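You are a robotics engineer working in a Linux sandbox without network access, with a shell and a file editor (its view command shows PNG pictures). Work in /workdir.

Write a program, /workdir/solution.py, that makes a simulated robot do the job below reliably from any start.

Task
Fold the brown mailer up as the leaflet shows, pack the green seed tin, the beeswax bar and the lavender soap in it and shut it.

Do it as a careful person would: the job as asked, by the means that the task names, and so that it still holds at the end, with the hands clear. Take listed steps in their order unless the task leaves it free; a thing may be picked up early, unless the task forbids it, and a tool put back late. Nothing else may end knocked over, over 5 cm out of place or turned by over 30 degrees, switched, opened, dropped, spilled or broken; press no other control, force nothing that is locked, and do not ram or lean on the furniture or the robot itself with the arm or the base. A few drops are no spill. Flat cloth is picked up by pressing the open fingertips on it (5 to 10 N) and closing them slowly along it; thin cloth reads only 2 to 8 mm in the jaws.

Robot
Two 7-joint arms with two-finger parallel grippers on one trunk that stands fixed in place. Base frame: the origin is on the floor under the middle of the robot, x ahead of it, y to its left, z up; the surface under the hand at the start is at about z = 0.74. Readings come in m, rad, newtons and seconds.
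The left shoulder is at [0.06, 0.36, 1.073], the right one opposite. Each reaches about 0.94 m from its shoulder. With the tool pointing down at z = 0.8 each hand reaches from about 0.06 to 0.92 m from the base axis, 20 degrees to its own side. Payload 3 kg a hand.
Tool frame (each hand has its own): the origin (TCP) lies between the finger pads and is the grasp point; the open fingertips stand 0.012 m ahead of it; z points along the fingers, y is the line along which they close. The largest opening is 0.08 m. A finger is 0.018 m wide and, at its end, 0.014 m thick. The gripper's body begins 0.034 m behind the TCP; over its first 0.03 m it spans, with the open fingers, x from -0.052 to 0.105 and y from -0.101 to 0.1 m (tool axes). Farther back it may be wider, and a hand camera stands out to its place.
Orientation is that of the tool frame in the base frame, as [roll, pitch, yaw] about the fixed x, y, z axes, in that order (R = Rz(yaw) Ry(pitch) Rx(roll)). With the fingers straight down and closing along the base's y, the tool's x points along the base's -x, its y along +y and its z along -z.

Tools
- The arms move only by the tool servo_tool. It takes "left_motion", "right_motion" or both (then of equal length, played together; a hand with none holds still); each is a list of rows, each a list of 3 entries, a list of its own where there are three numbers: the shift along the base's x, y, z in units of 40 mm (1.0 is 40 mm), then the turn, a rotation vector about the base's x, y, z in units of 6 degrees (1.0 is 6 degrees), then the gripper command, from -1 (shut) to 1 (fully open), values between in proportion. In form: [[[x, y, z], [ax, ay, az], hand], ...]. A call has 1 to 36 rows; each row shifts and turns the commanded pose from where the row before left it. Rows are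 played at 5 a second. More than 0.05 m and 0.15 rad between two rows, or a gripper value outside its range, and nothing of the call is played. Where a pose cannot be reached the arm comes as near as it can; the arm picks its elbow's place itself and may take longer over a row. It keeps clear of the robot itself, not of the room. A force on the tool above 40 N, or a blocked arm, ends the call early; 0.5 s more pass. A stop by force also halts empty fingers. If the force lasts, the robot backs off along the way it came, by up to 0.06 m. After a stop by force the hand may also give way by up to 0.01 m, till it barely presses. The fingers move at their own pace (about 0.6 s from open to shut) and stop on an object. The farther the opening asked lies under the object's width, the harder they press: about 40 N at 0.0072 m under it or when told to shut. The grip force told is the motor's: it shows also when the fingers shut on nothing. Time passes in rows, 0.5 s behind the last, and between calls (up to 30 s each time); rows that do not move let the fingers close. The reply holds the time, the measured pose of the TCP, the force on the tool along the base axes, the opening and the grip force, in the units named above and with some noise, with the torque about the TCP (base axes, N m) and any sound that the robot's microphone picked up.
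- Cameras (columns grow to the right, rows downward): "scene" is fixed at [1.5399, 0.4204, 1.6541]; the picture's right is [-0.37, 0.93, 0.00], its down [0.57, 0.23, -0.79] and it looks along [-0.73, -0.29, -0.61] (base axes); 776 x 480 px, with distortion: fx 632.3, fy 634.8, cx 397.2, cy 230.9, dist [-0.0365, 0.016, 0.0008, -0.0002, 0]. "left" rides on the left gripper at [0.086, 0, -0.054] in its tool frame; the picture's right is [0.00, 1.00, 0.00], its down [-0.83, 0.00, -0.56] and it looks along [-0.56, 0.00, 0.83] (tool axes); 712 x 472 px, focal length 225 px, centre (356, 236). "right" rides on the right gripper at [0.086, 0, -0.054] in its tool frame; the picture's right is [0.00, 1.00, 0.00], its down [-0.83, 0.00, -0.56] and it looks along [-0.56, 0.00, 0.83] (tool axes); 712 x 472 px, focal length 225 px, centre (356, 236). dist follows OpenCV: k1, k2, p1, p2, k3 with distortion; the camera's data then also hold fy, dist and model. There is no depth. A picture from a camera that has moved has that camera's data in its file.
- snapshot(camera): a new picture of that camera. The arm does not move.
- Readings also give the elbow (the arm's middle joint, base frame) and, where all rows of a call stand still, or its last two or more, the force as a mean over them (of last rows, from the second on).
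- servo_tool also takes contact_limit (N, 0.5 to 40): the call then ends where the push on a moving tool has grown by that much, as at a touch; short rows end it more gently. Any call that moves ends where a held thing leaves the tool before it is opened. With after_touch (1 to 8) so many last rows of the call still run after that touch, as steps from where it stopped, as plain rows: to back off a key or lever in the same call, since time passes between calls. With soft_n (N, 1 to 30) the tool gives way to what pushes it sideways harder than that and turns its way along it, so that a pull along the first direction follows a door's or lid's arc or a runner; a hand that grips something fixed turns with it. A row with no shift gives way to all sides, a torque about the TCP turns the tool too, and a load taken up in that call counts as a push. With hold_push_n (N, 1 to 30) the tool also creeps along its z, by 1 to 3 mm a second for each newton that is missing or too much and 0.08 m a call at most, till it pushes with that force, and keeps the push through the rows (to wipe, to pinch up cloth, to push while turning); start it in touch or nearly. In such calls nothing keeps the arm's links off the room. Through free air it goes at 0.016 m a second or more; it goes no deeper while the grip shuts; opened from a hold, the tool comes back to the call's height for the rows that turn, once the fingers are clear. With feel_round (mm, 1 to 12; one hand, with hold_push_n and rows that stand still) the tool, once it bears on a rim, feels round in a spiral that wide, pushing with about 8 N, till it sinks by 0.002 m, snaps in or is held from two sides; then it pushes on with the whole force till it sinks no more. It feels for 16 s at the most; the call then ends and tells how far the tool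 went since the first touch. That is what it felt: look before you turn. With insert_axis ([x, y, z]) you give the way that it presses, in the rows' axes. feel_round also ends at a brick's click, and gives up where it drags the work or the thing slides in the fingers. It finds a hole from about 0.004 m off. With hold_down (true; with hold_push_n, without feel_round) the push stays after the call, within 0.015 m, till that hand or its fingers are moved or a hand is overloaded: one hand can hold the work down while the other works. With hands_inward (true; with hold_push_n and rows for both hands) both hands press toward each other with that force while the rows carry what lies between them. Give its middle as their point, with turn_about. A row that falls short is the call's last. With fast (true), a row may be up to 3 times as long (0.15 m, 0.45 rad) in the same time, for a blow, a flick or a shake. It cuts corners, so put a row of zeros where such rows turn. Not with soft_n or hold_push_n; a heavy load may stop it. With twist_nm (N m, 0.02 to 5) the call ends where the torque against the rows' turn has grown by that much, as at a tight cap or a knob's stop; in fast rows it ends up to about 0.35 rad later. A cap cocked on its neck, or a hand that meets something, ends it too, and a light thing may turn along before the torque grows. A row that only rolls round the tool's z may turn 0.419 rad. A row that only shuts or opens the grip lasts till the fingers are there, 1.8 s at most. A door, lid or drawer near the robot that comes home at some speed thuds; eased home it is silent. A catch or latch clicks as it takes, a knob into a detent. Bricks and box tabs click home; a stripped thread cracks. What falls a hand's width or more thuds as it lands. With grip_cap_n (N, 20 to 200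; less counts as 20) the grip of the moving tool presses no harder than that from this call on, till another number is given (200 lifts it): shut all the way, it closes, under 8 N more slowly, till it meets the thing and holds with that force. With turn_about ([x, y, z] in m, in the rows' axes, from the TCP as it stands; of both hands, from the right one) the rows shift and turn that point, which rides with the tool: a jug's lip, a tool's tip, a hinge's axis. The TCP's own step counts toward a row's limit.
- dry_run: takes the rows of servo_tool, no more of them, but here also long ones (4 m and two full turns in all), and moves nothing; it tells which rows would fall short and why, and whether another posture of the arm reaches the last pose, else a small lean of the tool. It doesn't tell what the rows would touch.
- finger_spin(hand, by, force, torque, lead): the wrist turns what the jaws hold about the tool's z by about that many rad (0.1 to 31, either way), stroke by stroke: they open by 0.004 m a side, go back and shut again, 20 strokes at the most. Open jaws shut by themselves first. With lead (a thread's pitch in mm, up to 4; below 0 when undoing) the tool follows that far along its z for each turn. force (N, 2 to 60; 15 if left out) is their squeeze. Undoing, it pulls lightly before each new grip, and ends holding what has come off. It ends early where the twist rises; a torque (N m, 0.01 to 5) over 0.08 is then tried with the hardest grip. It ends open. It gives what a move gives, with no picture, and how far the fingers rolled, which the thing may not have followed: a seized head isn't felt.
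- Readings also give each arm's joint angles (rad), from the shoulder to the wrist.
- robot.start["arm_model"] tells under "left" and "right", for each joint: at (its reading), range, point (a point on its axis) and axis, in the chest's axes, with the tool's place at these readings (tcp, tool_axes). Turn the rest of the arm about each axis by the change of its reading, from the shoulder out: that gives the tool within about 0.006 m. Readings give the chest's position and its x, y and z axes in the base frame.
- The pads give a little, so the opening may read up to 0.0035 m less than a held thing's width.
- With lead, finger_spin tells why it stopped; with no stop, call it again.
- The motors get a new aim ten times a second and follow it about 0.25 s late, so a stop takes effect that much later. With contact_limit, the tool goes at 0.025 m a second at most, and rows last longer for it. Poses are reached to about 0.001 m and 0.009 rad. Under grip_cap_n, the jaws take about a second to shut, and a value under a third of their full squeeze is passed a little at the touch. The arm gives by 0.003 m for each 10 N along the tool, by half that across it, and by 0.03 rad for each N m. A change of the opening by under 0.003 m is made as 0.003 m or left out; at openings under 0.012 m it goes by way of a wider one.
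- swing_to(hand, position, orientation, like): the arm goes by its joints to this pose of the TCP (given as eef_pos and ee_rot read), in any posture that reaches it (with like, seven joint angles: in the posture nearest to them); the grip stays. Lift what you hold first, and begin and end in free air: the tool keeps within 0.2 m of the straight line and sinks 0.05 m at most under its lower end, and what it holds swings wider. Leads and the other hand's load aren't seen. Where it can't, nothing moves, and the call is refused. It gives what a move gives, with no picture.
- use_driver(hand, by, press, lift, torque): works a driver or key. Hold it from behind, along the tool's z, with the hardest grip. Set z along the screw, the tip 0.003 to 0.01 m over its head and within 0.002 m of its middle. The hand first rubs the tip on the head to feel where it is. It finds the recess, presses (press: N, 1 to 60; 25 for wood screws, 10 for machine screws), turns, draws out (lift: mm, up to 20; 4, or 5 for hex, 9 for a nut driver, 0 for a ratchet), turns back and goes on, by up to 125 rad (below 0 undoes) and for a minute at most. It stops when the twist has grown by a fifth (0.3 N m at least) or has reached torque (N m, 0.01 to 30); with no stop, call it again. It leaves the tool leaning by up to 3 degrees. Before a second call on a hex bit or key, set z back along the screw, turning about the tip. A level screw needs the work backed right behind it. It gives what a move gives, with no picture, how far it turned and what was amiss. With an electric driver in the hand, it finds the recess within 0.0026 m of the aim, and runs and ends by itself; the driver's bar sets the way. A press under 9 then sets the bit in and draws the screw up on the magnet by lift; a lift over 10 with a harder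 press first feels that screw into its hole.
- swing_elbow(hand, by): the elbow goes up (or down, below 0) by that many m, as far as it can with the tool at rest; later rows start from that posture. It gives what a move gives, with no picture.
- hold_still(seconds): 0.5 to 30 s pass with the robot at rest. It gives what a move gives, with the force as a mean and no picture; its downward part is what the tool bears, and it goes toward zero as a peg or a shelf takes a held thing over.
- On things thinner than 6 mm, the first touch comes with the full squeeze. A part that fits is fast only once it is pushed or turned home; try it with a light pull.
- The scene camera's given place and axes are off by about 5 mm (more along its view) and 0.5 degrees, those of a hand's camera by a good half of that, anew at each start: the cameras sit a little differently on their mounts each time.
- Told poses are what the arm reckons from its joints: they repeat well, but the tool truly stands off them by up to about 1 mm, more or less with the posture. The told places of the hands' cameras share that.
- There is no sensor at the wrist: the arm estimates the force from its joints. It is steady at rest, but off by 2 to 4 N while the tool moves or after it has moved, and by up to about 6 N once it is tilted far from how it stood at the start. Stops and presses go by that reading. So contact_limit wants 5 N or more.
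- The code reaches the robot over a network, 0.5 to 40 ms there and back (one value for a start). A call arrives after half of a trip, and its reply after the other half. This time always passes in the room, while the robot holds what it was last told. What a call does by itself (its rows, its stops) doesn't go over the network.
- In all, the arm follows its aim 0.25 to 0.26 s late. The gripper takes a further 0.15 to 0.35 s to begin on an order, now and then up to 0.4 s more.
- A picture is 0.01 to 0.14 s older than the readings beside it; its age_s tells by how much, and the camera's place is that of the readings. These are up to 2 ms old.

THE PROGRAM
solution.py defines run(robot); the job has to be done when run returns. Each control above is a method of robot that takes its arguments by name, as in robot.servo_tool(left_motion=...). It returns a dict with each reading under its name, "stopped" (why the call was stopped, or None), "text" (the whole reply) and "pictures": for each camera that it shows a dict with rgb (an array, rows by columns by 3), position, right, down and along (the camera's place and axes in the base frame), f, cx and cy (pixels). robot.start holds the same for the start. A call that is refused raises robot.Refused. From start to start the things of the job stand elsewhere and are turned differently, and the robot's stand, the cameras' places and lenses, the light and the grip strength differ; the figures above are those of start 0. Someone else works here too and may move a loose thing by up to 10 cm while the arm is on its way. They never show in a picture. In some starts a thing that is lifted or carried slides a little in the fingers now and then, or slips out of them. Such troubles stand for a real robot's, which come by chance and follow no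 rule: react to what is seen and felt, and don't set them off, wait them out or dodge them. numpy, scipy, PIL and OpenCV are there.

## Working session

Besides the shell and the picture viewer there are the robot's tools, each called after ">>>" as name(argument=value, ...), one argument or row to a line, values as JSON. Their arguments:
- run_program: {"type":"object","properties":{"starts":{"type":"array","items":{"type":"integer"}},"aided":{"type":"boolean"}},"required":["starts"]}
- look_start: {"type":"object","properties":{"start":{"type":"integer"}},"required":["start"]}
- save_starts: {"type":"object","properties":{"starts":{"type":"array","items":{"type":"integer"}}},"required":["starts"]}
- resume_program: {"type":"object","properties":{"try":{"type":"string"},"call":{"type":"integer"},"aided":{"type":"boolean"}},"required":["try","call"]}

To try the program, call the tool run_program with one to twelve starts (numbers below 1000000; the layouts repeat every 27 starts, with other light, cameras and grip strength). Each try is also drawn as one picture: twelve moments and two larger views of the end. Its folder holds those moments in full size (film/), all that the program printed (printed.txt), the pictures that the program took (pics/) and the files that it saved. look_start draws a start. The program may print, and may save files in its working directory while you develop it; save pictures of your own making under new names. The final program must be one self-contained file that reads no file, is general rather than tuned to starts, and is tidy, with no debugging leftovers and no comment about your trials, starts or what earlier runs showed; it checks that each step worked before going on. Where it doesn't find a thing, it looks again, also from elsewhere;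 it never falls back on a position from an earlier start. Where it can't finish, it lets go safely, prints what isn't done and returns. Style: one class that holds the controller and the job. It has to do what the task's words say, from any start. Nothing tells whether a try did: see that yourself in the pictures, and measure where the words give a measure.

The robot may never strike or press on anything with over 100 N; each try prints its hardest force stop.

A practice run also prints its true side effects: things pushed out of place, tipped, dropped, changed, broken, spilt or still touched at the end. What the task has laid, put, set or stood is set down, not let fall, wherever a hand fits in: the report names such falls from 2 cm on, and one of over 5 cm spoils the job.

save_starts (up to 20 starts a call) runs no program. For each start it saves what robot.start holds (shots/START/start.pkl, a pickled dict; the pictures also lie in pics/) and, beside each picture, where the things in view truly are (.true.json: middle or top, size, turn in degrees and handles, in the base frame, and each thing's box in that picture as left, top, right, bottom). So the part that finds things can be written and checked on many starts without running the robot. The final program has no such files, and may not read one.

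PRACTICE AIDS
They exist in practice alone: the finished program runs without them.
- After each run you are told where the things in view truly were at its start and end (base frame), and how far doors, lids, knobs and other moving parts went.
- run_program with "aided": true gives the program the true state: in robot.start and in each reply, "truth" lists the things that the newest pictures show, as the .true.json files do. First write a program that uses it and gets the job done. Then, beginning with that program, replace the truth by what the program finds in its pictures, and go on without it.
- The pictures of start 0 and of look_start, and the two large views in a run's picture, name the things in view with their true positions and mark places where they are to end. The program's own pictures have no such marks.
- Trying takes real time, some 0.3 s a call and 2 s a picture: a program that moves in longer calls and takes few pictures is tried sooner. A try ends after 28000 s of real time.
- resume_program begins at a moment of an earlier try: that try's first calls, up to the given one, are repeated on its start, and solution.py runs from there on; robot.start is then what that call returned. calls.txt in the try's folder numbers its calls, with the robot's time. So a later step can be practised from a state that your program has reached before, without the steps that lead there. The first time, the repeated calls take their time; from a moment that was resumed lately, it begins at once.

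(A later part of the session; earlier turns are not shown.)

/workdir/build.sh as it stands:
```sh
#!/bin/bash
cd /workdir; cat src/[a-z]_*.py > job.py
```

```bash
cd /workdir; sed -n 1540,1900p solution.py
```

```text
        self.work("left", back(40, 55), *map(back, (55, 70, 85, 100, 115, 130, 138, 144, 150)), step=6)
        self.wait(2)
        self.lift_off(14)
        self.work("right", (np.array([-10, -55, 70]), leaning), (np.array([0, -105, 75]), leaning), outside, step=12)
        self.work("left", back(148, 47, 34), back(152, 47, 30), back(156, 47, 28), back(160, 47, 26), step=3, sweep=2.5)
        self.wait(8)
        # Leaning late keeps the edges of the gripper, which push the lid aside, off the crease of the tuck flap.
        rising = (36, 54, 20), (48, 50, 20), (60, 47, 20), (75, 47, 21), (90, 47, 26), (105, 47, 34), (120,)
        self.work("right", *[front(*values) for values in rising], step=5, sweep=3)
        self.move([self.world(back(*values)) for values in ((152, 47, 32), (144, 47, 38), (136,))],
                  [self.world(front(*values)) for values in ((128,), (136,), (143, 47, 40))], step=5, sweep=3)
        self.work("right", front(149, 47, 37), front(153, 47, 35), step=5, sweep=3)
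        self.wait(12)
        ease = ((130,), (110,), (90,), (70, 50, 34), (45, 65, 25))
        self.move([self.world(back(*values)) for values in ease], [self.world(front(*values)) for values in ease], step=10)
        self.move([self.world(back(30, 110, 35)), self.world(back(40, 200, 25))], [self.world(front(60, 110, 15))])
        self.expect({"front": 86, "back": 85, "lid": -17})
        self.expect({(ear, side): -11 for ear in ("front ear", "back ear") for side in (1, -1)})
        self.review("front", "back", "lid")

    # ------------------------------------------------------------------ ears and side walls

    def fold_ears(self, side):
        """Hold the front wall with one hand and bend both ears of a side in with the other."""
        hand = "right" if side > 0 else "left"

        def back(angle, radius, height, swivel, lean_y, lean_x, wall):
            return self.on_ear(side, 1, wall, angle, radius, height, down(-90 + side * swivel, lean_y, side * lean_x))

        def front(angle, radius, height, lean_y, lean_x):
            return self.on_ear(side, -1, 87, angle, radius, height, down(-90, lean_y, side * lean_x))

        def beside(x, y, z, axes=down(-90 + side * 20, -2, 25 * side)):
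            return np.array([side * x, y, z]), axes, 0

        behind = [beside(175, 30, 100), beside(160, 60, 30), beside(158, 81, 16), beside(135, 81, 15)]
        backs = [back(*values) for values in (
            (15, 43, 14, 20, 0, 25, 85), (30, 41, 14, 15, 2, 25, 88), (45, 40, 14, 5, 0, 25, 88), (60, 39, 14, 0, -8, 25, 88),
            (75, 38, 15, 0, -13, 23, 88), (90, 36, 16, 0, -14, 20, 88), (120, 33, 18, 0, -14, 10, 83),
            (140, 31, 21, 0, -14, 5, 76), (155, 31, 23, 0, -12, 2, 70), (165, 31, 25, 0, -10, 0, 66))]
        fronts = [front(*values) for values in (
            (-28, 38, 24, -3, 18), (0, 36, 24, -3, 18), (30, 35, 24, -3, 20), (60, 34, 24, -3, 22), (90, 34, 24, -3, 22),
            (120, 33, 24, 0, 16), (140, 33, 26, 0, 12), (155, 33, 28, 2, 10), (165, 33, 29, 3, 8))]
        poses = self.roll_poses(side)
        poses[hand] += [behind[2], backs[-1], fronts[0]]
        self.settle(poses, FLAPS, -90)
        way = behind + backs[::3] + fronts[::4]
        self.take_hold(OTHER[hand], partial(self.front_hold, OTHER[hand]), partner=way)
        self.come(hand, *way)
        self.look()
        if self.angle(("back ear", side)) < 80:
            self.work(hand, *behind[1:], step=12)
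            self.work(hand, *backs, step=7)
            self.wait(10)
            away = beside(120, 8, 25, down(-90, -14, 20 * side)), beside(135, -20, 75, fronts[0][1])
            self.work(hand, *backs[7:4:-1], *away, step=9)
            self.expect({("back ear", side): 97, "back": 69})
        if self.angle(("front ear", side)) < 80:
            self.work(hand, raised(fronts[0], 50), fronts[0], step=15)
            self.work(hand, *fronts[1:], step=7)
            self.wait(10)
            self.work(hand, *fronts[6:3:-1], beside(120, -22, 30, fronts[4][1]), beside(135, -30, 100, fronts[4][1]), step=9)
            self.expect({("front ear", side): 98})
        self.let_go(OTHER[hand])
        self.review(("back ear", side), ("front ear", side), "back")

    def right_back_wall(self, hand):
        """Bending the ears has pushed the back wall out: pull it upright again by one of them."""
        side = -SIDE[hand]
        crease = np.array([0, 51.5, 1.5])

        def on_ear(wall):
            spin = turn(x=wall - 69)
            return crease + spin @ (side * 86, -9.5, 40.5), spin @ down(-90, 8)

        wall = self.angle("back")
        self.come(hand, (*raised(on_ear(wall), 55), 28), on_ear(wall), on_ear(97))
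        self.work(hand, on_ear(wall), step=10)
        self.grip(hand, 0, 20)
        self.work(hand, *map(on_ear, np.linspace(wall, 97, 4)), step=4, sweep=4)
        self.wait(8)
        self.grip(hand, 24)
        self.shift(hand, back=45, step=12)
        self.expect({"back": 85, ("back ear", side): 91})

    def roll_poses(self, side):
        hand = "right" if side > 0 else "left"
        return {hand: [self.on_flap(side, 0, 0, 56.4, 25, 10, 10, -22, out=15), self.astride(side, 96, 10, 20)],
                OTHER[hand]: [self.front_hold(OTHER[hand])]}

    def roll_side(self, side):
        """Stand a side flap up, roll it over the ears and press its tab into the slot in the floor."""
        hand = "right" if side > 0 else "left"
        holder, clicks = OTHER[hand], self.clicks
        self.settle(self.roll_poses(side), FLAPS, -90)
        self.take_hold(holder, partial(self.front_hold, holder), partner=self.roll_poses(side)[hand])
        if self.angle("back") < 82:
            self.right_back_wall(hand)

        def flap(*values, **named):
            return self.on_flap(side, *values, **named)

        under = flap(0, 0, 56.4, 25, 10, 10, -22, out=15)
        if self.angle(("outer", side)) < 25:
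            self.come(hand, raised(under, 70), under, flap(60, 40, 44, 18), self.astride(side, 96, 10, 20))
            self.look()
            hold = self.local(self.aim[holder][0]), turn(z=-self.yaw) @ self.aim[holder][1]
            self.move(**{hand: [self.world(under)], holder: [self.world(self.tilted(side, 10, hold))]}, step=12, sweep=2)
            lift = ((0, 0, 10, 10), (10, 2, 11, 7), (20, 8, 11, 3), (30, 15, 11, 0), (42, 24, 11, 0))
            self.move(**{hand: [self.world(flap(outer, bend, 56.4, 25, deeper, tilt, -22)) for outer, bend, deeper, tilt in lift],
                         holder: [self.world(self.tilted(side, values[3], hold)) for values in lift]}, step=6, sweep=1.2)
            over = ((52, 33, 22, -18), (62, 42, 18, -12), (75, 52, 12, -6), (88, 65, 6, 0), (92, 80, 3, 0))
            self.work(hand, *[flap(outer, bend, 44, lean, y=y) for outer, bend, lean, y in over], step=8)
            self.wait(5)
            self.work(hand, flap(75, 62, 44, 10), flap(60, 52, 44, 12), flap(45, 45, 44, 12), flap(45, 45, 44, 12, out=25), step=12)
            self.work(hand, flap(45, 45, 44, 12, out=25, gap=54), step=12)
            self.grip(hand, 54)
            bends = (50, 50), (62, 55), (78, 65), (88, 78)
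            self.work(hand, *[flap(outer, bend, 46, 12, gap=54) for outer, bend in bends], step=8)
            self.work(hand, self.astride(side, 103, 50, 54, 12), step=4)
        else:
            # A flap that was rolled before leans outward and curls: the outer finger stands it up, the inner one stays over it.
            outside, *gather = (self.astride(side, x, 44, 54, lean) for x, lean in ((205, 45), (150, 45), (98, 45), (97, 30)))
            self.come(hand, (*raised(outside, 60), 54), outside, *gather, self.astride(side, 96, 10, 20))
            self.work(hand, outside, step=12)
            self.work(hand, *gather, step=5, sweep=3)
        self.work(hand, self.astride(side, 96.5, 48, 54, 12), step=4, sweep=3)
        for x, z, gap, lean in ((96.5, 38, 52, 6), (96.5, 30, 42, 0), (96.5, 24, 32, 0), (96, 21, 22, 0), (96, 21, 15, 0)):
            self.insist(hand, self.astride(side, x, z, gap, lean), step=4)
            self.grip(hand, gap)
        # The palm bears on the wall while the jaws shut, so that the tab cannot skip over its slot.
        self.insist(hand, self.astride(side, 95.5, 21, 10), step=4)
        for z in (12, 7):
            self.insist(hand, self.astride(side, 95.5, z, 10), step=2)
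            for force in (20, 28, 36):
                self.grip(hand, 0, force)
            self.insist(hand, self.astride(side, 95.5, 5, 10), step=1.5)
            self.grip(hand, 24)
            if self.clicks > clicks:
                break
        upright = down(-90)
        self.work(hand, (np.array([side * 90, 0, 30]), upright), (np.array([side * 88, 0, 85]), upright), step=10)
        self.grip(hand, 0)
        square = {(part, side): 90 for part in ("outer", "top", "inner", "front ear", "back ear")}
        self.expect({**square, "front": 89, "back": 89})
        self.let_go(holder)
        self.work(hand, (np.array([side * 88, 0, 68]), upright), step=10)
        for z in (53, 49.5, 46.5):
            self.work(hand, (np.array([side * 88, 0, z]), upright), step=1.5)
            if self.clicks > clicks:
                self.locked.update(square)
                break
        self.work(hand, (np.array([side * 88, 0, 62]), upright), (np.array([side * 88, 0, 100]), upright), step=12)
        self.review(("outer", side))

    def insist(self, hand, pose, **options):
        """Go to a pose about the mailer, also where the card slides in the jaws on the way."""
        for _ in range(4):
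            if not self.work(hand, pose, **options):
                return

    # ------------------------------------------------------------------ the lid

    def fold_wing(self, side):
        """Hold the far side wall and bend a wing round until it springs back to just inside square."""
        hand = "right" if side > 0 else "left"
        lid = self.angle("lid")

        def wing(*values, **named):
            return self.on_wing(side, *values, **named)

        start = min(-25, self.angle(("wing", side)) - 25)
        behind = [wing(start, 48, 38, lid, 0, out=45), wing(start, 48, 38, lid, 0)]
        # A flat wing draws the lid forward at first; one that has been bent before only pushes it back.
        drawn = (4, 10, 12, 12, 2, -5, -9, -11) if self.angle(("wing", side)) < 45 else (0, 0, 0, 0, -6, -12, -17, -20)
        way = [wing(angle, height, radius, lid + by, swivel) for by, (angle, height, radius, swivel) in zip(drawn, (
            (10, 48, 38, 0), (30, 45, 37, -5), (55, 40, 35, -20), (90, 34, 33, -45),
            (120, 30, 32, -62), (140, 30, 32, -72), (150, 30, 32, -78), (155, 30, 32, -79)))]
        self.settle({hand: [behind[0], way[3], way[-1]], OTHER[hand]: [self.side_hold(OTHER[hand])]}, BOX, -90)
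        self.take_hold(OTHER[hand], partial(self.side_hold, OTHER[hand]), partner=behind + way[1::2])
        self.come(hand, (np.array([side * 200, -20, 140]), behind[0][1], 0), *behind, *way[1::2])
        self.look()
        self.work(hand, behind[0])
        self.work(hand, behind[1], *way, step=8)
        self.wait(10)
        clear = wing(75, 34, 38, lid + 2, -45)
        self.work(hand, way[5], way[4], wing(90, 34, 33, lid + 2, -45), clear, step=10)
        self.work(hand, (clear[0] + (side * 60, -60, 30), clear[1]))
        self.expect({("wing", side): 96})
        self.let_go(OTHER[hand], 32)
        self.review(("wing", side), "lid")

    def fold_tuck(self):
        """Take the tuck flap by its faces and turn it forward."""
        way = [self.round_tuck(*values) for values in ((-28, 25), (-30, 50), (-30, 75), (-30, 90), (-30, 100))]
        poses = [self.round_tuck(-17, 0), *way[::2]]
        self.settle({"left": poses, "right": [self.side_hold("right")]}, BOX, -90)
        self.take_hold("right", partial(self.side_hold, "right"), partner=poses)
        self.take_hold("left", lambda: self.round_tuck(self.angle("lid"), self.angle("tuck")), *way[::2])
        self.work("left", *way, step=8, sweep=4.5)
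        self.wait(8)
        self.work("left", self.round_tuck(-28, 80), self.round_tuck(-26, 60), step=8, sweep=4.5)
        self.let_go("left")
        self.expect({"tuck": 53})
        self.let_go("right", 32)
        self.review("tuck", "lid")

    def shut(self):
        """Bring the lid down with one hand, steady it with the other while the flap is tucked in, and press it home."""
        def stop(z, y=64.5):
            return np.array([0, y, z]), down(90, 2), 0

        def on_top(z):
            return np.array([0, -37, z]), down(-90, -25), 0

        self.settle({"right": [self.on_tuck(-17, 53, 30, 0, 50), self.on_tuck(69, 111, 24, 30, deeper=-22), on_top(60)],
                     "left": [stop(11), stop(130, 100)]}, BOX, 0)
        lid, tuck = self.angle("lid"), self.angle("tuck")
        stages = (4, 70, 34, 0), (20, 76, 34, 0), (35, 78, 34, 0), (45, 78, 34, 10)
        farther = [values for values in stages if values[0] > lid + 12]
        sweep = [self.on_tuck(*values) for values in ((lid, tuck, 34, 0), (lid + 8, tuck + 9, 34, 0), *farther, (50, 78, 32, 15))]
        self.come("right", raised(self.on_tuck(lid, tuck, 30, 0, 15), 40), *sweep[::2], self.on_tuck(52, 118, 30, 30), on_top(60),
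                  partner=[stop(130, 120), stop(11)])
        self.work("right", self.on_tuck(lid, tuck, 30, 0, 15))
        self.work("right", *sweep, step=8)
        self.expect({"lid": 52, "tuck": 62})
        self.come("left", stop(130, 120), stop(11))
        self.look("lid", "tuck")
        self.work("left", stop(90, 78), step=20)
        self.work("left", stop(44, 78), stop(44), stop(34), step=5)
        afresh = ((48, 50, 26, 10, 6), (48, 50, 34, 5, 6), (50, 62, 34, 5), (50, 78, 32, 15))
        self.work("right", *[self.on_tuck(*values) for values in afresh], step=5)
        lag = 0.0
        for values, z in (((52, 95, 30, 25), 34), ((52, 110, 30, 30), 34), ((52, 118, 30, 30), 34), ((52, 118, 30, 30), 34),
                          ((57, 117, 28, 30), 29.5), ((62, 115, 26, 30), 25), ((66, 113, 25, 30), 21.5), ((69, 111, 24, 30), 19)):
            self.move([self.world(stop(z))], [self.world(self.on_tuck(*values, deeper=lag))], step=4)
            give = {hand: self.local(self.pose(hand)[0]) - self.local(self.aim[hand][0]) for hand in HANDS}
            lag = give["left"][1] - give["right"][1]
            if lag > 14:
                raise RuntimeError("the tuck flap does not give")
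        toward = turn(z=self.yaw)[:, 1]
        self.shift("right", -18 * toward, step=4)
        self.shift("right", -22 * toward + 40 * UP, step=10)
        self.work("left", stop(11), step=3)
        self.work("right", on_top(110))
        self.work("right", on_top(85), step=8)
        self.work("right", on_top(60), step=2.5)
        self.work("left", stop(11, 72), stop(100, 85), step=20)
        self.wait(5)
        self.work("right", on_top(75), step=3)
        self.work("right", on_top(120))
        self.expect({"lid": 91, "tuck": 92})
        self.review("lid", "tuck")

    # ------------------------------------------------------------------ the job

    def steps(self):
        """The job in the leaflet's order: what each step is, how it is done, how to tell that it is, and the creases it works."""
        def laid_out():
            return abs(wrap(self.yaw - self.work_place[1])) < 9 and np.linalg.norm(self.centre - self.work_place[0]) < 25

        def within(low, high, *creases):
            return lambda: all(low < self.angle(crease) < high for crease in creases)

        called = {1: "right", -1: "left"}
        yield "finding the things", self.survey, lambda: self.siding is not None, ()
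        yield "making room", self.clear_table, lambda: not self.in_the_way(), ()
        yield "laying the blank out", self.lay_out, laid_out, ()
        yield "raising the front wall", self.fold_front, within(68, 100, "front"), ("front",)
        yield "creasing the back wall", self.crease_back, within(28, 100, "back"), ("front", "back")
        yield "standing both walls up", self.fold_walls, within(79, 100, "front", "back"), ("front", "back", "lid")
        for side in (1, -1):
            ears = ("back ear", side), ("front ear", side)
            yield f"folding the {called[side]} ears in", partial(self.fold_ears, side), within(84, 125, *ears), ("back", *ears)
        for side in (-1, 1):
            flap = ("outer", side), ("top", side), ("inner", side)
            locked = partial(self.locked.issuperset, flap)
            yield f"locking the {called[side]} wall", partial(self.roll_side, side), locked, ("back", *flap)
        for side in (1, -1):
            wing = "wing", side
            yield f"folding the {called[side]} wing", partial(self.fold_wing, side), within(86, 115, wing), ("lid", wing)
        yield "folding the tuck flap", self.fold_tuck, within(35, 90, "tuck"), ("lid", "tuck")
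        for name in PLACES:
            yield "packing the " + name, partial(self.pack, name), lambda name=name: name not in self.goods, ()
        yield "shutting the lid", self.shut, lambda: self.angle("lid") > 86 and self.angle("tuck") > 72, ("lid", "tuck")

    def survey(self):
        """Find the blank, the leaflet and the goods, and calibrate the cameras on the blank."""
        self.move(*[[raised(self.aim[hand], max(0, 330 - self.aim[hand][0][2]))] for hand in HANDS], step=40)
        views = self.snap("scene", *HANDS)
        for apart in (0, 260, 380):
            if apart:
                views += self.look_from(480, 0, apart, 135)
            if self.find_blank(views):
                break
        else:
            raise RuntimeError("the blank is not to be seen")
        x, y, _ = self.world((PIVOT, np.eye(3)))[0]
        views += self.look_from(max(x - 190, 380), y, 190, 135) + self.look_from(min(x + 50, 660), y, 190, 45)
        self.calibrate(views)
        covered = self.map_table(views)
        self.goods = {name: self.seek_good(name, views) for name in GOODS}
        self.map_clutter(covered)
        self.plan_work()

    def recover(self, creases):
        """After a mishap, put down what is held, get both hands clear, the one that came last first, and look afresh."""
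        if self.reply["stopped"]:
            self.aim = {hand: self.pose(hand) for hand in HANDS}
        self.pressing = None
        self.move(*[[self.pose(hand)] for hand in HANDS], step=4)
        self.wait(1)
        low = sorted((hand for hand in HANDS if self.aim[hand][0][2] < 200), key=lambda hand: hand != self.latest)
        for hand in low:
                if self.held and self.opening(hand) > 25 and self.gap[hand] == 0:
                    self.set_down(hand)
                else:
                    self.let_go(hand, max(self.gap[hand], self.opening(hand) + 16 * (self.opening(hand) > 1)), 80)
        if self.siding is None:
            return
        for hand in low:
            self.rise(hand, 130)
        self.review(*creases)
        if self.held:
            self.goods[self.held], self.held = self.seek_good(self.held, self.snap("scene", *HANDS)), None

    @staticmethod
    def tried(name, action):
        try:
            action()
        except Exception as trouble:
            print(f"{name}: {trouble}")
            return False
        return True

    def attempt(self, name, work, done, creases):
        """Do a step until it is seen to be done; whatever goes wrong, get clear before the next try."""
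        for _ in range(6):
            if not any(self.tried(name, action) for action in [work] + [partial(self.recover, creases)] * 4):
                return False
            if done():
                return True
        return False

    def run(self):
        steps = list(self.steps())
        for index, step in enumerate(steps):
            if not self.attempt(*step):
                print("Not done: " + ", ".join(name for name, *_ in steps[index:]))
                return
        print("The mailer is folded, packed and shut.")


def run(robot):
    MailerJob(robot).run()
```

```bash
cd /workdir; tail -c 200 src/d_track.py | cat -A | tail -3; head -2 src/e_goods.py; echo >> src/d_track.py; ./build.sh; cp job.py solution.py; diff job.py bak/job_093.py; python3 -c "import ast;ast.parse(open('solution.py').read())"; python3 -m pyflakes solution.py 2>&1 | head; cp job.py bak/solution_094.py; ls runs | sed 's/.*start//' | sort -n | uniq | tr '\n' ' '
```

```text
and]))$
        self.goods[name] = seen[0], were + wrap(2 * (seen[1] - were)) / 2$
        return np.linalg.norm(seen[0] - was) + 30 * abs(sin(seen[1] - were)) + np.linalg.norm(self.aim[hand][0] - tip)$
    # ------------------------------------------------------------------ choosing where to work

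975d974
< 
python3.13: No module named pyflakes
0 3 4 6 7 10 11 12 14 15 18 24 25 28 29 32 33 35 36 38 40 41 43 44 45 46 47 48 49 50 51 52 53 54 55 56 57 58 59 61 62 63 64 66 67 68 76 100 101 102 103 104 105 106 107 108 109 110 111 112 113 114 115 116 117 118 119 200 201 202 203 204 205 206 207 208 209 210 211 
```

>>> run_program(
  starts=[131,132,133,134,135,136,137,138,139,140,141,143],
)

```text
start 131: the program ran to its end; ended at 1116 s after 664 calls; force stops 0; side effects: none; picture: runs/094_start131/film.png
truly, at the start (base frame, m): brown mailer middle [0.608, -0.101, 0.741], turned 150.0 degrees; green seed tin middle [0.825, -0.032, 0.748], turned -104.0 degrees; brown mailer inside top [0.606, -0.104, 0.743], turned 150.0 degrees; beeswax bar middle [0.899, -0.125, 0.748], turned 107.0 degrees; lavender soap middle [0.357, 0.044, 0.749], turned -45.0 degrees; mailer leaflet middle [0.716, -0.417, 0.873], turned -166.0 degrees; brown mailer left lid wing middle [0.616, -0.291, 0.741], turned to 0.0 degrees (shut 90.0, open 0.0); brown mailer lid middle [0.527, -0.238, 0.741], turned to -0.0 degrees (shut 90.0, open 0.0); brown mailer tuck flap middle [0.489, -0.303, 0.741], turned to -0.0 degrees (shut 90.0, open 0.0); brown mailer left back ear middle [0.665, -0.226, 0.741], turned to 0.0 degrees (shut 90.0, open 0.0); brown mailer back wall middle [0.567, -0.171, 0.741], turned to -0.0 degrees (shut 90.0, open 0.0); brown mailer right lid wing middle [0.438, -0.186, 0.741], turned to 0.0 degrees (shut 90.0, open 0.0); brown mailer left outer wall middle [0.714, -0.163, 0.741], turned to -0.0 degrees (shut 90.0, open 0.0); brown mailer left wall top middle [0.742, -0.18, 0.741], turned to -0.0 degrees (shut 90.0, open 0.0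); brown mailer right back ear middle [0.471, -0.112, 0.741], turned to 0.0 degrees (shut 90.0, open 0.0); brown mailer left inner wall middle [0.769, -0.196, 0.741], turned to -0.0 degrees (shut 90.0, open 0.0)
truly, at the end (base frame, m): brown mailer middle [0.558, -0.004, 0.741], turned 0.0 degrees; brown mailer left wall top middle [0.468, -0.004, 0.799], turned to 90.9 degrees (shut 90.0, open 0.0); brown mailer back wall middle [0.558, 0.048, 0.771], turned to 90.5 degrees (shut 90.0, open 0.0); brown mailer front wall middle [0.559, -0.056, 0.77], turned to 89.2 degrees (shut 90.0, open 0.0); brown mailer lid middle [0.558, -0.003, 0.798], turned to 91.5 degrees (shut 90.0, open 0.0); brown mailer tuck flap middle [0.559, -0.052, 0.771], turned to 88.0 degrees (shut 90.0, open 0.0); brown mailer left inner wall middle [0.472, -0.004, 0.771], turned to 88.4 degrees (shut 90.0, open 0.0); brown mailer left outer wall middle [0.465, -0.004, 0.771], turned to 89.5 degrees (shut 90.0, open 0.0); brown mailer right wall top middle [0.649, -0.003, 0.8], turned to 90.4 degrees (shut 90.0, open 0.0); brown mailer right lid wing middle [0.639, -0.002, 0.777], turned to 94.3 degrees (shut 90.0, open 0.0); mailer leaflet middle [0.716, -0.417, 0.873], turned -166.0 degrees; brown mailer right inner wall middle [0.645, -0.003, 0.771], turned to 88.9 degrees (shut 90.0, open 0.0); brown mailer right outer wall middle [0.652, -0.003, 0.771], turned to 89.5 degrees (shut 90.0, open 0.0)
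truly, parts that move: brown mailer left lid wing turns from 90 (shut) to 0 (open) degrees: 0 at the start, 0 to 155.4 on the way, 92.6 at the end; brown mailer lid turns from 90 (shut) to 0 (open) degrees: -0 at the start, -46.9 to 91.5 on the way, 91.5 at the end; brown mailer tuck flap turns from 90 (shut) to 0 (open) degrees: -0 at the start, -0.8 to 116.1 on the way, 88 at the end; brown mailer left back ear turns from 90 (shut) to 0 (open) degrees: 0 at the start, -33.9 to 162.8 on the way, 89.5 at the end; brown mailer back wall turns from 90 (shut) to 0 (open) degrees: -0 at the start, -0 to 149.6 on the way, 90.5 at the end; brown mailer right lid wing turns from 90 (shut) to 0 (open) degrees: 0 at the start, -0.7 to 158.4 on the way, 94.3 at the end; brown mailer left outer wall turns from 90 (shut) to 0 (open) degrees: -0 at the start, -0 to 91.5 on the way, 89.5 at the end; brown mailer left wall top turns from 90 (shut) to 0 (open) degrees: -0 at the start, -0 to 93.6 on the way, 90.9 at the end
The mailer is folded, packed and shut.

start 132: the program ran to its end; ended at 1274 s after 862 calls; force stops 0; side effects: none; picture: runs/094_start132/film.png
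truly, at the start (base frame, m): brown mailer middle [0.573, -0.05, 0.741], turned 29.0 degrees; green seed tin middle [0.815, 0.108, 0.748], turned -62.0 degrees; brown mailer inside top [0.571, -0.047, 0.743], turned 29.0 degrees; beeswax bar middle [0.866, -0.021, 0.748], turned 130.0 degrees; lavender soap middle [0.274, 0.087, 0.749], turned 59.0 degrees; mailer leaflet middle [0.569, -0.328, 0.873], turned -169.0 degrees; brown mailer front wall middle [0.611, -0.12, 0.741], turned to 0.0 degrees (shut 90.0, open 0.0); brown mailer left front ear middle [0.512, -0.173, 0.741], turned to -0.0 degrees (shut 90.0, open 0.0); brown mailer right front ear middle [0.709, -0.065, 0.741], turned to -0.0 degrees (shut 90.0, open 0.0); brown mailer left outer wall middle [0.465, -0.109, 0.741], turned to -0.0 degrees (shut 90.0, open 0.0); brown mailer left wall top middle [0.437, -0.124, 0.741], turned to -0.0 degrees (shut 90.0, open 0.0); brown mailer left inner wall middle [0.409, -0.14, 0.741], turned to -0.0 degrees (shut 90.0, open 0.0); brown mailer right lid wing middle [0.587, 0.14, 0.741], turned to 0.0 degrees (shut 90.0, open 0.0); brown mailer right outer wall middle [0.68, 0.009, 0.741], turned to -0.0 degrees (shut 90.0, open 0.0); brown mailer back wall middle [0.534, 0.021, 0.741], turned to -0.0 degrees (shut 90.0, open 0.0); brown mailer right wall top middle [0.709, 0.024, 0.741], turned to -0.0 degrees (shut 90.0, open 0.0)
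truly, at the end (base frame, m): brown mailer middle [0.563, 0.092, 0.741], turned 1.0 degrees; mailer leaflet middle [0.569, -0.328, 0.873], turned -169.0 degrees; brown mailer left wall top middle [0.473, 0.091, 0.8], turned to 89.9 degrees (shut 90.0, open 0.0); brown mailer back wall middle [0.562, 0.143, 0.771], turned to 90.6 degrees (shut 90.0, open 0.0); brown mailer front wall middle [0.564, 0.04, 0.77], turned to 89.3 degrees (shut 90.0, open 0.0); brown mailer lid middle [0.563, 0.093, 0.798], turned to 91.5 degrees (shut 90.0, open 0.0); brown mailer tuck flap middle [0.564, 0.043, 0.77], turned to 88.0 degrees (shut 90.0, open 0.0); brown mailer left lid wing middle [0.482, 0.092, 0.777], turned to 93.4 degrees (shut 90.0, open 0.0); brown mailer left outer wall middle [0.47, 0.091, 0.771], turned to 89.5 degrees (shut 90.0, open 0.0); brown mailer right wall top middle [0.653, 0.093, 0.8], turned to 89.3 degrees (shut 90.0, open 0.0); brown mailer right inner wall middle [0.649, 0.093, 0.771], turned to 90.0 degrees (shut 90.0, open 0.0); brown mailer right outer wall middle [0.657, 0.093, 0.771], turned to 89.5 degrees (shut 90.0, open 0.0)
truly, parts that move: brown mailer front wall turns from 90 (shut) to 0 (open) degrees: 0 at the start, 0 to 145.2 on the way, 89.3 at the end; brown mailer left front ear turns from 90 (shut) to 0 (open) degrees: -0 at the start, -19.9 to 162.7 on the way, 89.5 at the end; brown mailer right front ear turns from 90 (shut) to 0 (open) degrees: -0 at the start, -19.9 to 163.8 on the way, 89.5 at the end; brown mailer left outer wall turns from 90 (shut) to 0 (open) degrees: -0 at the start, -0 to 90.8 on the way, 89.5 at the end; brown mailer left wall top turns from 90 (shut) to 0 (open) degrees: -0 at the start, -0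 to 95.1 on the way, 89.9 at the end; brown mailer left inner wall turns from 90 (shut) to 0 (open) degrees: -0 at the start, -0 to 108.8 on the way, 89.4 at the end; brown mailer right lid wing turns from 90 (shut) to 0 (open) degrees: 0 at the start, -1.1 to 157.5 on the way, 93.8 at the end; brown mailer right outer wall turns from 90 (shut) to 0 (open) degrees: -0 at the start, -0 to 90.7 on the way, 89.5 at the end
making room: the beeswax bar slipped out of the jaws
packing the beeswax bar: stopped (left hand): the held thing left the tool; the commanded pose is now the measured one
packing the beeswax bar: could not take hold of the beeswax bar
packing the beeswax bar: could not take hold of the beeswax bar
packing the beeswax bar: could not take hold of the beeswax bar
packing the lavender soap: stopped (right hand): the held thing left the tool; the commanded pose is now the measured one
shutting the lid: no free way for the right hand
shutting the lid: no free way for the left hand
The mailer is folded, packed and shut.

start 133: the program ran to its end; ended at 1144 s after 706 calls; force stops 0; side effects: none; picture: runs/094_start133/film.png
truly, at the start (base frame, m): brown mailer middle [0.589, 0.232, 0.741], turned 22.0 degrees; green seed tin middle [0.917, 0.14, 0.748], turned -47.0 degrees; brown mailer inside top [0.588, 0.236, 0.743], turned 22.0 degrees; beeswax bar middle [0.875, 0.278, 0.748], turned -87.0 degrees; lavender soap middle [0.344, 0.261, 0.749], turned -139.0 degrees; mailer leaflet middle [0.602, -0.114, 0.873], turned -177.0 degrees; brown mailer lid middle [0.53, 0.38, 0.741], turned to -0.0 degrees (shut 90.0, open 0.0); brown mailer tuck flap middle [0.502, 0.45, 0.741], turned to -0.0 degrees (shut 90.0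, open 0.0); brown mailer right lid wing middle [0.626, 0.419, 0.741], turned to 0.0 degrees (shut 90.0, open 0.0); brown mailer back wall middle [0.559, 0.307, 0.741], turned to -0.0 degrees (shut 90.0, open 0.0); brown mailer right back ear middle [0.664, 0.347, 0.741], turned to 0.0 degrees (shut 90.0, open 0.0); brown mailer left lid wing middle [0.434, 0.342, 0.741], turned to 0.0 degrees (shut 90.0, open 0.0); brown mailer front wall middle [0.619, 0.158, 0.741], turned to 0.0 degrees (shut 90.0, open 0.0); brown mailer left front ear middle [0.514, 0.117, 0.741], turned to -0.0 degrees (shut 90.0, open 0.0); brown mailer left back ear middle [0.456, 0.264, 0.741], turned to 0.0 degrees (shut 90.0, open 0.0); brown mailer right outer wall middle [0.703, 0.278, 0.741], turned to -0.0 degrees (shut 90.0, open 0.0)
truly, at the end (base frame, m): mailer leaflet middle [0.602, -0.114, 0.873], turned -177.0 degrees; brown mailer back wall middle [0.487, 0.217, 0.771], turned to 90.7 degrees (shut 90.0, open 0.0); brown mailer left wall top middle [0.397, 0.165, 0.799], turned to 91.0 degrees (shut 90.0, open 0.0); brown mailer front wall middle [0.488, 0.114, 0.77], turned to 89.3 degrees (shut 90.0, open 0.0); brown mailer lid middle [0.487, 0.167, 0.798], turned to 91.5 degrees (shut 90.0, open 0.0); brown mailer left inner wall middle [0.401, 0.166, 0.771], turned to 88.3 degrees (shut 90.0, open 0.0); brown mailer right wall top middle [0.577, 0.167, 0.8], turned to 88.7 degrees (shut 90.0, open 0.0); brown mailer left outer wall middle [0.394, 0.165, 0.771], turned to 89.5 degrees (shut 90.0, open 0.0); brown mailer right lid wing middle [0.568, 0.168, 0.777], turned to 94.4 degrees (shut 90.0, open 0.0); brown mailer right inner wall middle [0.574, 0.167, 0.771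], turned to 90.5 degrees (shut 90.0, open 0.0); brown mailer right outer wall middle [0.581, 0.167, 0.771], turned to 89.5 degrees (shut 90.0, open 0.0)
truly, parts that move: brown mailer lid turns from 90 (shut) to 0 (open) degrees: -0 at the start, -46 to 91.5 on the way, 91.5 at the end; brown mailer tuck flap turns from 90 (shut) to 0 (open) degrees: -0 at the start, -1.7 to 116.1 on the way, 88 at the end; brown mailer right lid wing turns from 90 (shut) to 0 (open) degrees: 0 at the start, -1.5 to 158.4 on the way, 94.4 at the end; brown mailer back wall turns from 90 (shut) to 0 (open) degrees: -0 at the start, -0 to 153.5 on the way, 90.7 at the end; brown mailer right back ear turns from 90 (shut) to 0 (open) degrees: 0 at the start, -49.1 to 164.4 on the way, 89.5 at the end; brown mailer left lid wing turns from 90 (shut) to 0 (open) degrees: 0 at the start, -0.2 to 160.4 on the way, 95.2 at the end; brown mailer front wall turns from 90 (shut) to 0 (open) degrees: 0 at the start, 0 to 143.8 on the way, 89.3 at the end; brown mailer left front ear turns from 90 (shut) to 0 (open) degrees: -0 at the start, -16.4 to 161.5 on the way, 89.4 at the end
making room: stopped in row 6 (left hand): the held thing left the tool; the commanded pose is now the measured one
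making room: the green seed tin slipped out of the jaws
The mailer is folded, packed and shut.

start 134: the program ran to its end; ended at 1090 s after 651 calls; force stops 0; side effects: none; picture: runs/094_start134/film.png
truly, at the start (base frame, m): brown mailer middle [0.545, 0.109, 0.741], turned 176.0 degrees; green seed tin middle [0.872, -0.046, 0.748], turned -67.0 degrees; brown mailer inside top [0.545, 0.105, 0.743], turned 176.0 degrees; beeswax bar middle [0.87, 0.159, 0.748], turned 113.0 degrees; lavender soap middle [0.306, 0.01, 0.749], turned -141.0 degrees; mailer leaflet middle [0.54, -0.299, 0.873], turned -176.0 degrees; brown mailer tuck flap middle [0.527, -0.125, 0.741], turned to -0.0 degrees (shut 90.0, open 0.0); brown mailer left lid wing middle [0.636, -0.058, 0.741], turned to 0.0 degrees (shut 90.0, open 0.0); brown mailer lid middle [0.533, -0.05, 0.741], turned to -0.0 degrees (shut 90.0, open 0.0); brown mailer left back ear middle [0.651, 0.022, 0.741], turned to 0.0 degrees (shut 90.0, open 0.0); brown mailer back wall middle [0.539, 0.029, 0.741], turned to -0.0 degrees (shut 90.0, open 0.0); brown mailer right lid wing middle [0.43, -0.042, 0.741], turned to 0.0 degrees (shut 90.0, open 0.0); brown mailer right back ear middle [0.427, 0.039, 0.741], turned to 0.0 degrees (shut 90.0, open 0.0); brown mailer left outer wall middle [0.667, 0.1, 0.741], turned to -0.0 degrees (shut 90.0, open 0.0); brown mailer left wall top middle [0.7, 0.097, 0.741], turned to -0.0 degrees (shut 90.0, open 0.0); brown mailer left inner wall middle [0.731, 0.095, 0.741], turned to -0.0 degrees (shut 90.0, open 0.0)
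truly, at the end (base frame, m): brown mailer middle [0.561, 0.118, 0.741], turned 0.0 degrees; mailer leaflet middle [0.54, -0.299, 0.873], turned -176.0 degrees; brown mailer left wall top middle [0.471, 0.118, 0.8], turned to 90.3 degrees (shut 90.0, open 0.0); brown mailer back wall middle [0.562, 0.169, 0.771], turned to 90.3 degrees (shut 90.0, open 0.0); brown mailer lid middle [0.561, 0.119, 0.799], turned to 90.7 degrees (shut 90.0, open 0.0); brown mailer tuck flap middle [0.561, 0.07, 0.772], turned to 88.8 degrees (shut 90.0, open 0.0); brown mailer front wall middle [0.561, 0.066, 0.77], turned to 89.7 degrees (shut 90.0, open 0.0); brown mailer left lid wing middle [0.48, 0.12, 0.778], turned to 91.8 degrees (shut 90.0, open 0.0); brown mailer left outer wall middle [0.468, 0.118, 0.771], turned to 89.5 degrees (shut 90.0, open 0.0); brown mailer right wall top middle [0.652, 0.118, 0.8], turned to 88.6 degrees (shut 90.0, open 0.0); brown mailer right inner wall middle [0.648, 0.118, 0.771], turned to 90.7 degrees (shut 90.0, open 0.0); brown mailer right outer wall middle [0.655, 0.118, 0.771], turned to 89.5 degrees (shut 90.0, open 0.0)
truly, parts that move: brown mailer tuck flap turns from 90 (shut) to 0 (open) degrees: -0 at the start, -1.2 to 113 on the way, 88.8 at the end; brown mailer left lid wing turns from 90 (shut) to 0 (open) degrees: 0 at the start, 0 to 154.1 on the way, 91.8 at the end; brown mailer lid turns from 90 (shut) to 0 (open) degrees: -0 at the start, -46 to 90.7 on the way, 90.7 at the end; brown mailer left back ear turns from 90 (shut) to 0 (open) degrees: 0 at the start, -42.2 to 162.4 on the way, 89.5 at the end; brown mailer back wall turns from 90 (shut) to 0 (open) degrees: -0 at the start, -0 to 151.6 on the way, 90.3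 at the end; brown mailer right lid wing turns from 90 (shut) to 0 (open) degrees: 0 at the start, -0.8 to 154 on the way, 91.6 at the end; brown mailer right back ear turns from 90 (shut) to 0 (open) degrees: 0 at the start, -42.2 to 163.4 on the way, 89.5 at the end; brown mailer left outer wall turns from 90 (shut) to 0 (open) degrees: -0 at the start, -0 to 91 on the way, 89.5 at the end
The mailer is folded, packed and shut.

start 135: the program ran to its end; ended at 1081 s after 657 calls; force stops 0; side effects: none; picture: runs/094_start135/film.png
truly, at the start (base frame, m): brown mailer middle [0.638, -0.013, 0.741], turned 174.0 degrees; green seed tin middle [0.896, -0.129, 0.748], turned -173.0 degrees; brown mailer inside top [0.637, -0.017, 0.743], turned 174.0 degrees; beeswax bar middle [0.81, -0.166, 0.748], turned -101.0 degrees; lavender soap middle [0.43, 0.097, 0.749], turned -162.0 degrees; mailer leaflet middle [0.482, -0.362, 0.873], turned 177.0 degrees; brown mailer right lid wing middle [0.519, -0.161, 0.741], turned to 0.0 degrees (shut 90.0, open 0.0); brown mailer right front ear middle [0.533, 0.077, 0.741], turned to -0.0 degrees (shut 90.0, open 0.0); brown mailer right back ear middle [0.518, -0.08, 0.741], turned to 0.0 degrees (shut 90.0, open 0.0); brown mailer lid middle [0.622, -0.171, 0.741], turned to -0.0 degrees (shut 90.0, open 0.0); brown mailer tuck flap middle [0.615, -0.246, 0.741], turned to -0.0 degrees (shut 90.0, open 0.0); brown mailer right wall top middle [0.483, 0.003, 0.741], turned to -0.0 degrees (shut 90.0, open 0.0); brown mailer right inner wall middle [0.452, 0.006, 0.741], turned to -0.0 degrees (shut 90.0, open 0.0); brown mailer right outer wall middle [0.516, -0.001, 0.741], turned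 to -0.0 degrees (shut 90.0, open 0.0); brown mailer front wall middle [0.645, 0.067, 0.741], turned to 0.0 degrees (shut 90.0, open 0.0); brown mailer back wall middle [0.63, -0.093, 0.741], turned to -0.0 degrees (shut 90.0, open 0.0)
truly, at the end (base frame, m): brown mailer middle [0.562, 0.039, 0.741], turned 0.0 degrees; mailer leaflet middle [0.482, -0.362, 0.873], turned 177.0 degrees; brown mailer left wall top middle [0.471, 0.04, 0.8], turned to 90.3 degrees (shut 90.0, open 0.0); brown mailer back wall middle [0.562, 0.091, 0.771], turned to 90.8 degrees (shut 90.0, open 0.0); brown mailer front wall middle [0.561, -0.012, 0.77], turned to 89.3 degrees (shut 90.0, open 0.0); brown mailer lid middle [0.562, 0.04, 0.798], turned to 91.5 degrees (shut 90.0, open 0.0); brown mailer tuck flap middle [0.561, -0.009, 0.77], turned to 88.0 degrees (shut 90.0, open 0.0); brown mailer left inner wall middle [0.475, 0.04, 0.771], turned to 88.9 degrees (shut 90.0, open 0.0); brown mailer left outer wall middle [0.468, 0.04, 0.771], turned to 89.5 degrees (shut 90.0, open 0.0); brown mailer right wall top middle [0.652, 0.039, 0.799], turned to 91.8 degrees (shut 90.0, open 0.0); brown mailer right lid wing middle [0.642, 0.04, 0.777], turned to 95.2 degrees (shut 90.0, open 0.0); brown mailer right inner wall middle [0.648, 0.039, 0.771], turned to 87.5 degrees (shut 90.0, open 0.0); brown mailer right outer wall middle [0.655, 0.039, 0.771], turned to 89.5 degrees (shut 90.0, open 0.0)
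truly, parts that move: brown mailer right lid wing turns from 90 (shut) to 0 (open) degrees: 0 at the start, -0.4 to 159.9 on the way, 95.2 at the end; brown mailer right front ear turns from 90 (shut) to 0 (open) degrees: -0 at the start, -22.5 to 160.7 on the way, 89.4 at the end; brown mailer right back ear turns from 90 (shut) to 0 (open) degrees: 0 at the start, -35.9 to 163.5 on the way, 89.5 at the end; brown mailer lid turns from 90 (shut) to 0 (open) degrees: -0 at the start, -47.2 to 91.5 on the way, 91.5 at the end; brown mailer tuck flap turns from 90 (shut) to 0 (open) degrees: -0 at the start, -2.4 to 117.2 on the way, 88 at the end; brown mailer right wall top turns from 90 (shut) to 0 (open) degrees: -0 at the start, -0 to 98.9 on the way, 91.8 at the end; brown mailer right inner wall turns from 90 (shut) to 0 (open) degrees: -0 at the start, -0 to 103.9 on the way, 87.5 at the end; brown mailer right outer wall turns from 90 (shut) to 0 (open) degrees: -0 at the start, -0 to 90.6 on the way, 89.5 at the end
The mailer is folded, packed and shut.

start 136: the program ran to its end; ended at 1095 s after 638 calls; force stops 2, the hardest at 40 N; side effects: none; picture: runs/094_start136/film.png
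truly, at the start (base frame, m): brown mailer middle [0.607, -0.03, 0.741], turned 135.0 degrees; green seed tin middle [0.809, 0.01, 0.748], turned -3.0 degrees; brown mailer inside top [0.604, -0.032, 0.743], turned 135.0 degrees; beeswax bar middle [0.854, -0.142, 0.748], turned -111.0 degrees; lavender soap middle [0.304, -0.028, 0.749], turned 96.0 degrees; brown mailer right inner wall middle [0.475, 0.102, 0.741], turned to -0.0 degrees (shut 90.0, open 0.0); brown mailer right front ear middle [0.583, 0.106, 0.741], turned to -0.0 degrees (shut 90.0, open 0.0); brown mailer right wall top middle [0.497, 0.08, 0.741], turned to -0.0 degrees (shut 90.0, open 0.0); mailer leaflet middle [0.632, -0.379, 0.873], turned 176.0 degrees; brown mailer right outer wall middle [0.52, 0.057, 0.741], turned to -0.0 degrees (shut 90.0, open 0.0); brown mailer left lid wing middle [0.567, -0.215, 0.741], turned to 0.0 degrees (shut 90.0, open 0.0); brown mailer right back ear middle [0.472, -0.006, 0.741], turned to 0.0 degrees (shut 90.0, open 0.0); brown mailer lid middle [0.494, -0.142, 0.741], turned to -0.0 degrees (shut 90.0, open 0.0); brown mailer tuck flap middle [0.441, -0.196, 0.741], turned to -0.0 degrees (shut 90.0, open 0.0); brown mailer left back ear middle [0.631, -0.165, 0.741], turned to 0.0 degrees (shut 90.0, open 0.0); brown mailer front wall middle [0.664, 0.027, 0.741], turned to 0.0 degrees (shut 90.0, open 0.0)
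truly, at the end (base frame, m): brown mailer middle [0.56, 0.037, 0.741], turned 0.0 degrees; brown mailer left wall top middle [0.47, 0.036, 0.799], turned to 91.3 degrees (shut 90.0, open 0.0); brown mailer back wall middle [0.56, 0.088, 0.771], turned to 91.0 degrees (shut 90.0, open 0.0); brown mailer front wall middle [0.56, -0.015, 0.77], turned to 89.4 degrees (shut 90.0, open 0.0); brown mailer lid middle [0.56, 0.037, 0.797], turned to 91.5 degrees (shut 90.0, open 0.0); mailer leaflet middle [0.632, -0.379, 0.873], turned 176.0 degrees; brown mailer left inner wall middle [0.474, 0.036, 0.771], turned to 88.0 degrees (shut 90.0, open 0.0); brown mailer left outer wall middle [0.467, 0.036, 0.771], turned to 89.5 degrees (shut 90.0, open 0.0); brown mailer right wall top middle [0.651, 0.037, 0.8], turned to 88.8 degrees (shut 90.0, open 0.0); brown mailer right lid wing middle [0.641, 0.038, 0.776], turned to 94.7 degrees (shut 90.0, open 0.0); brown mailer right inner wall middle [0.647, 0.037, 0.771], turned to 90.5 degrees (shut 90.0, open 0.0); brown mailer right outer wall middle [0.654, 0.037, 0.771], turned to 89.5 degrees (shut 90.0, open 0.0)
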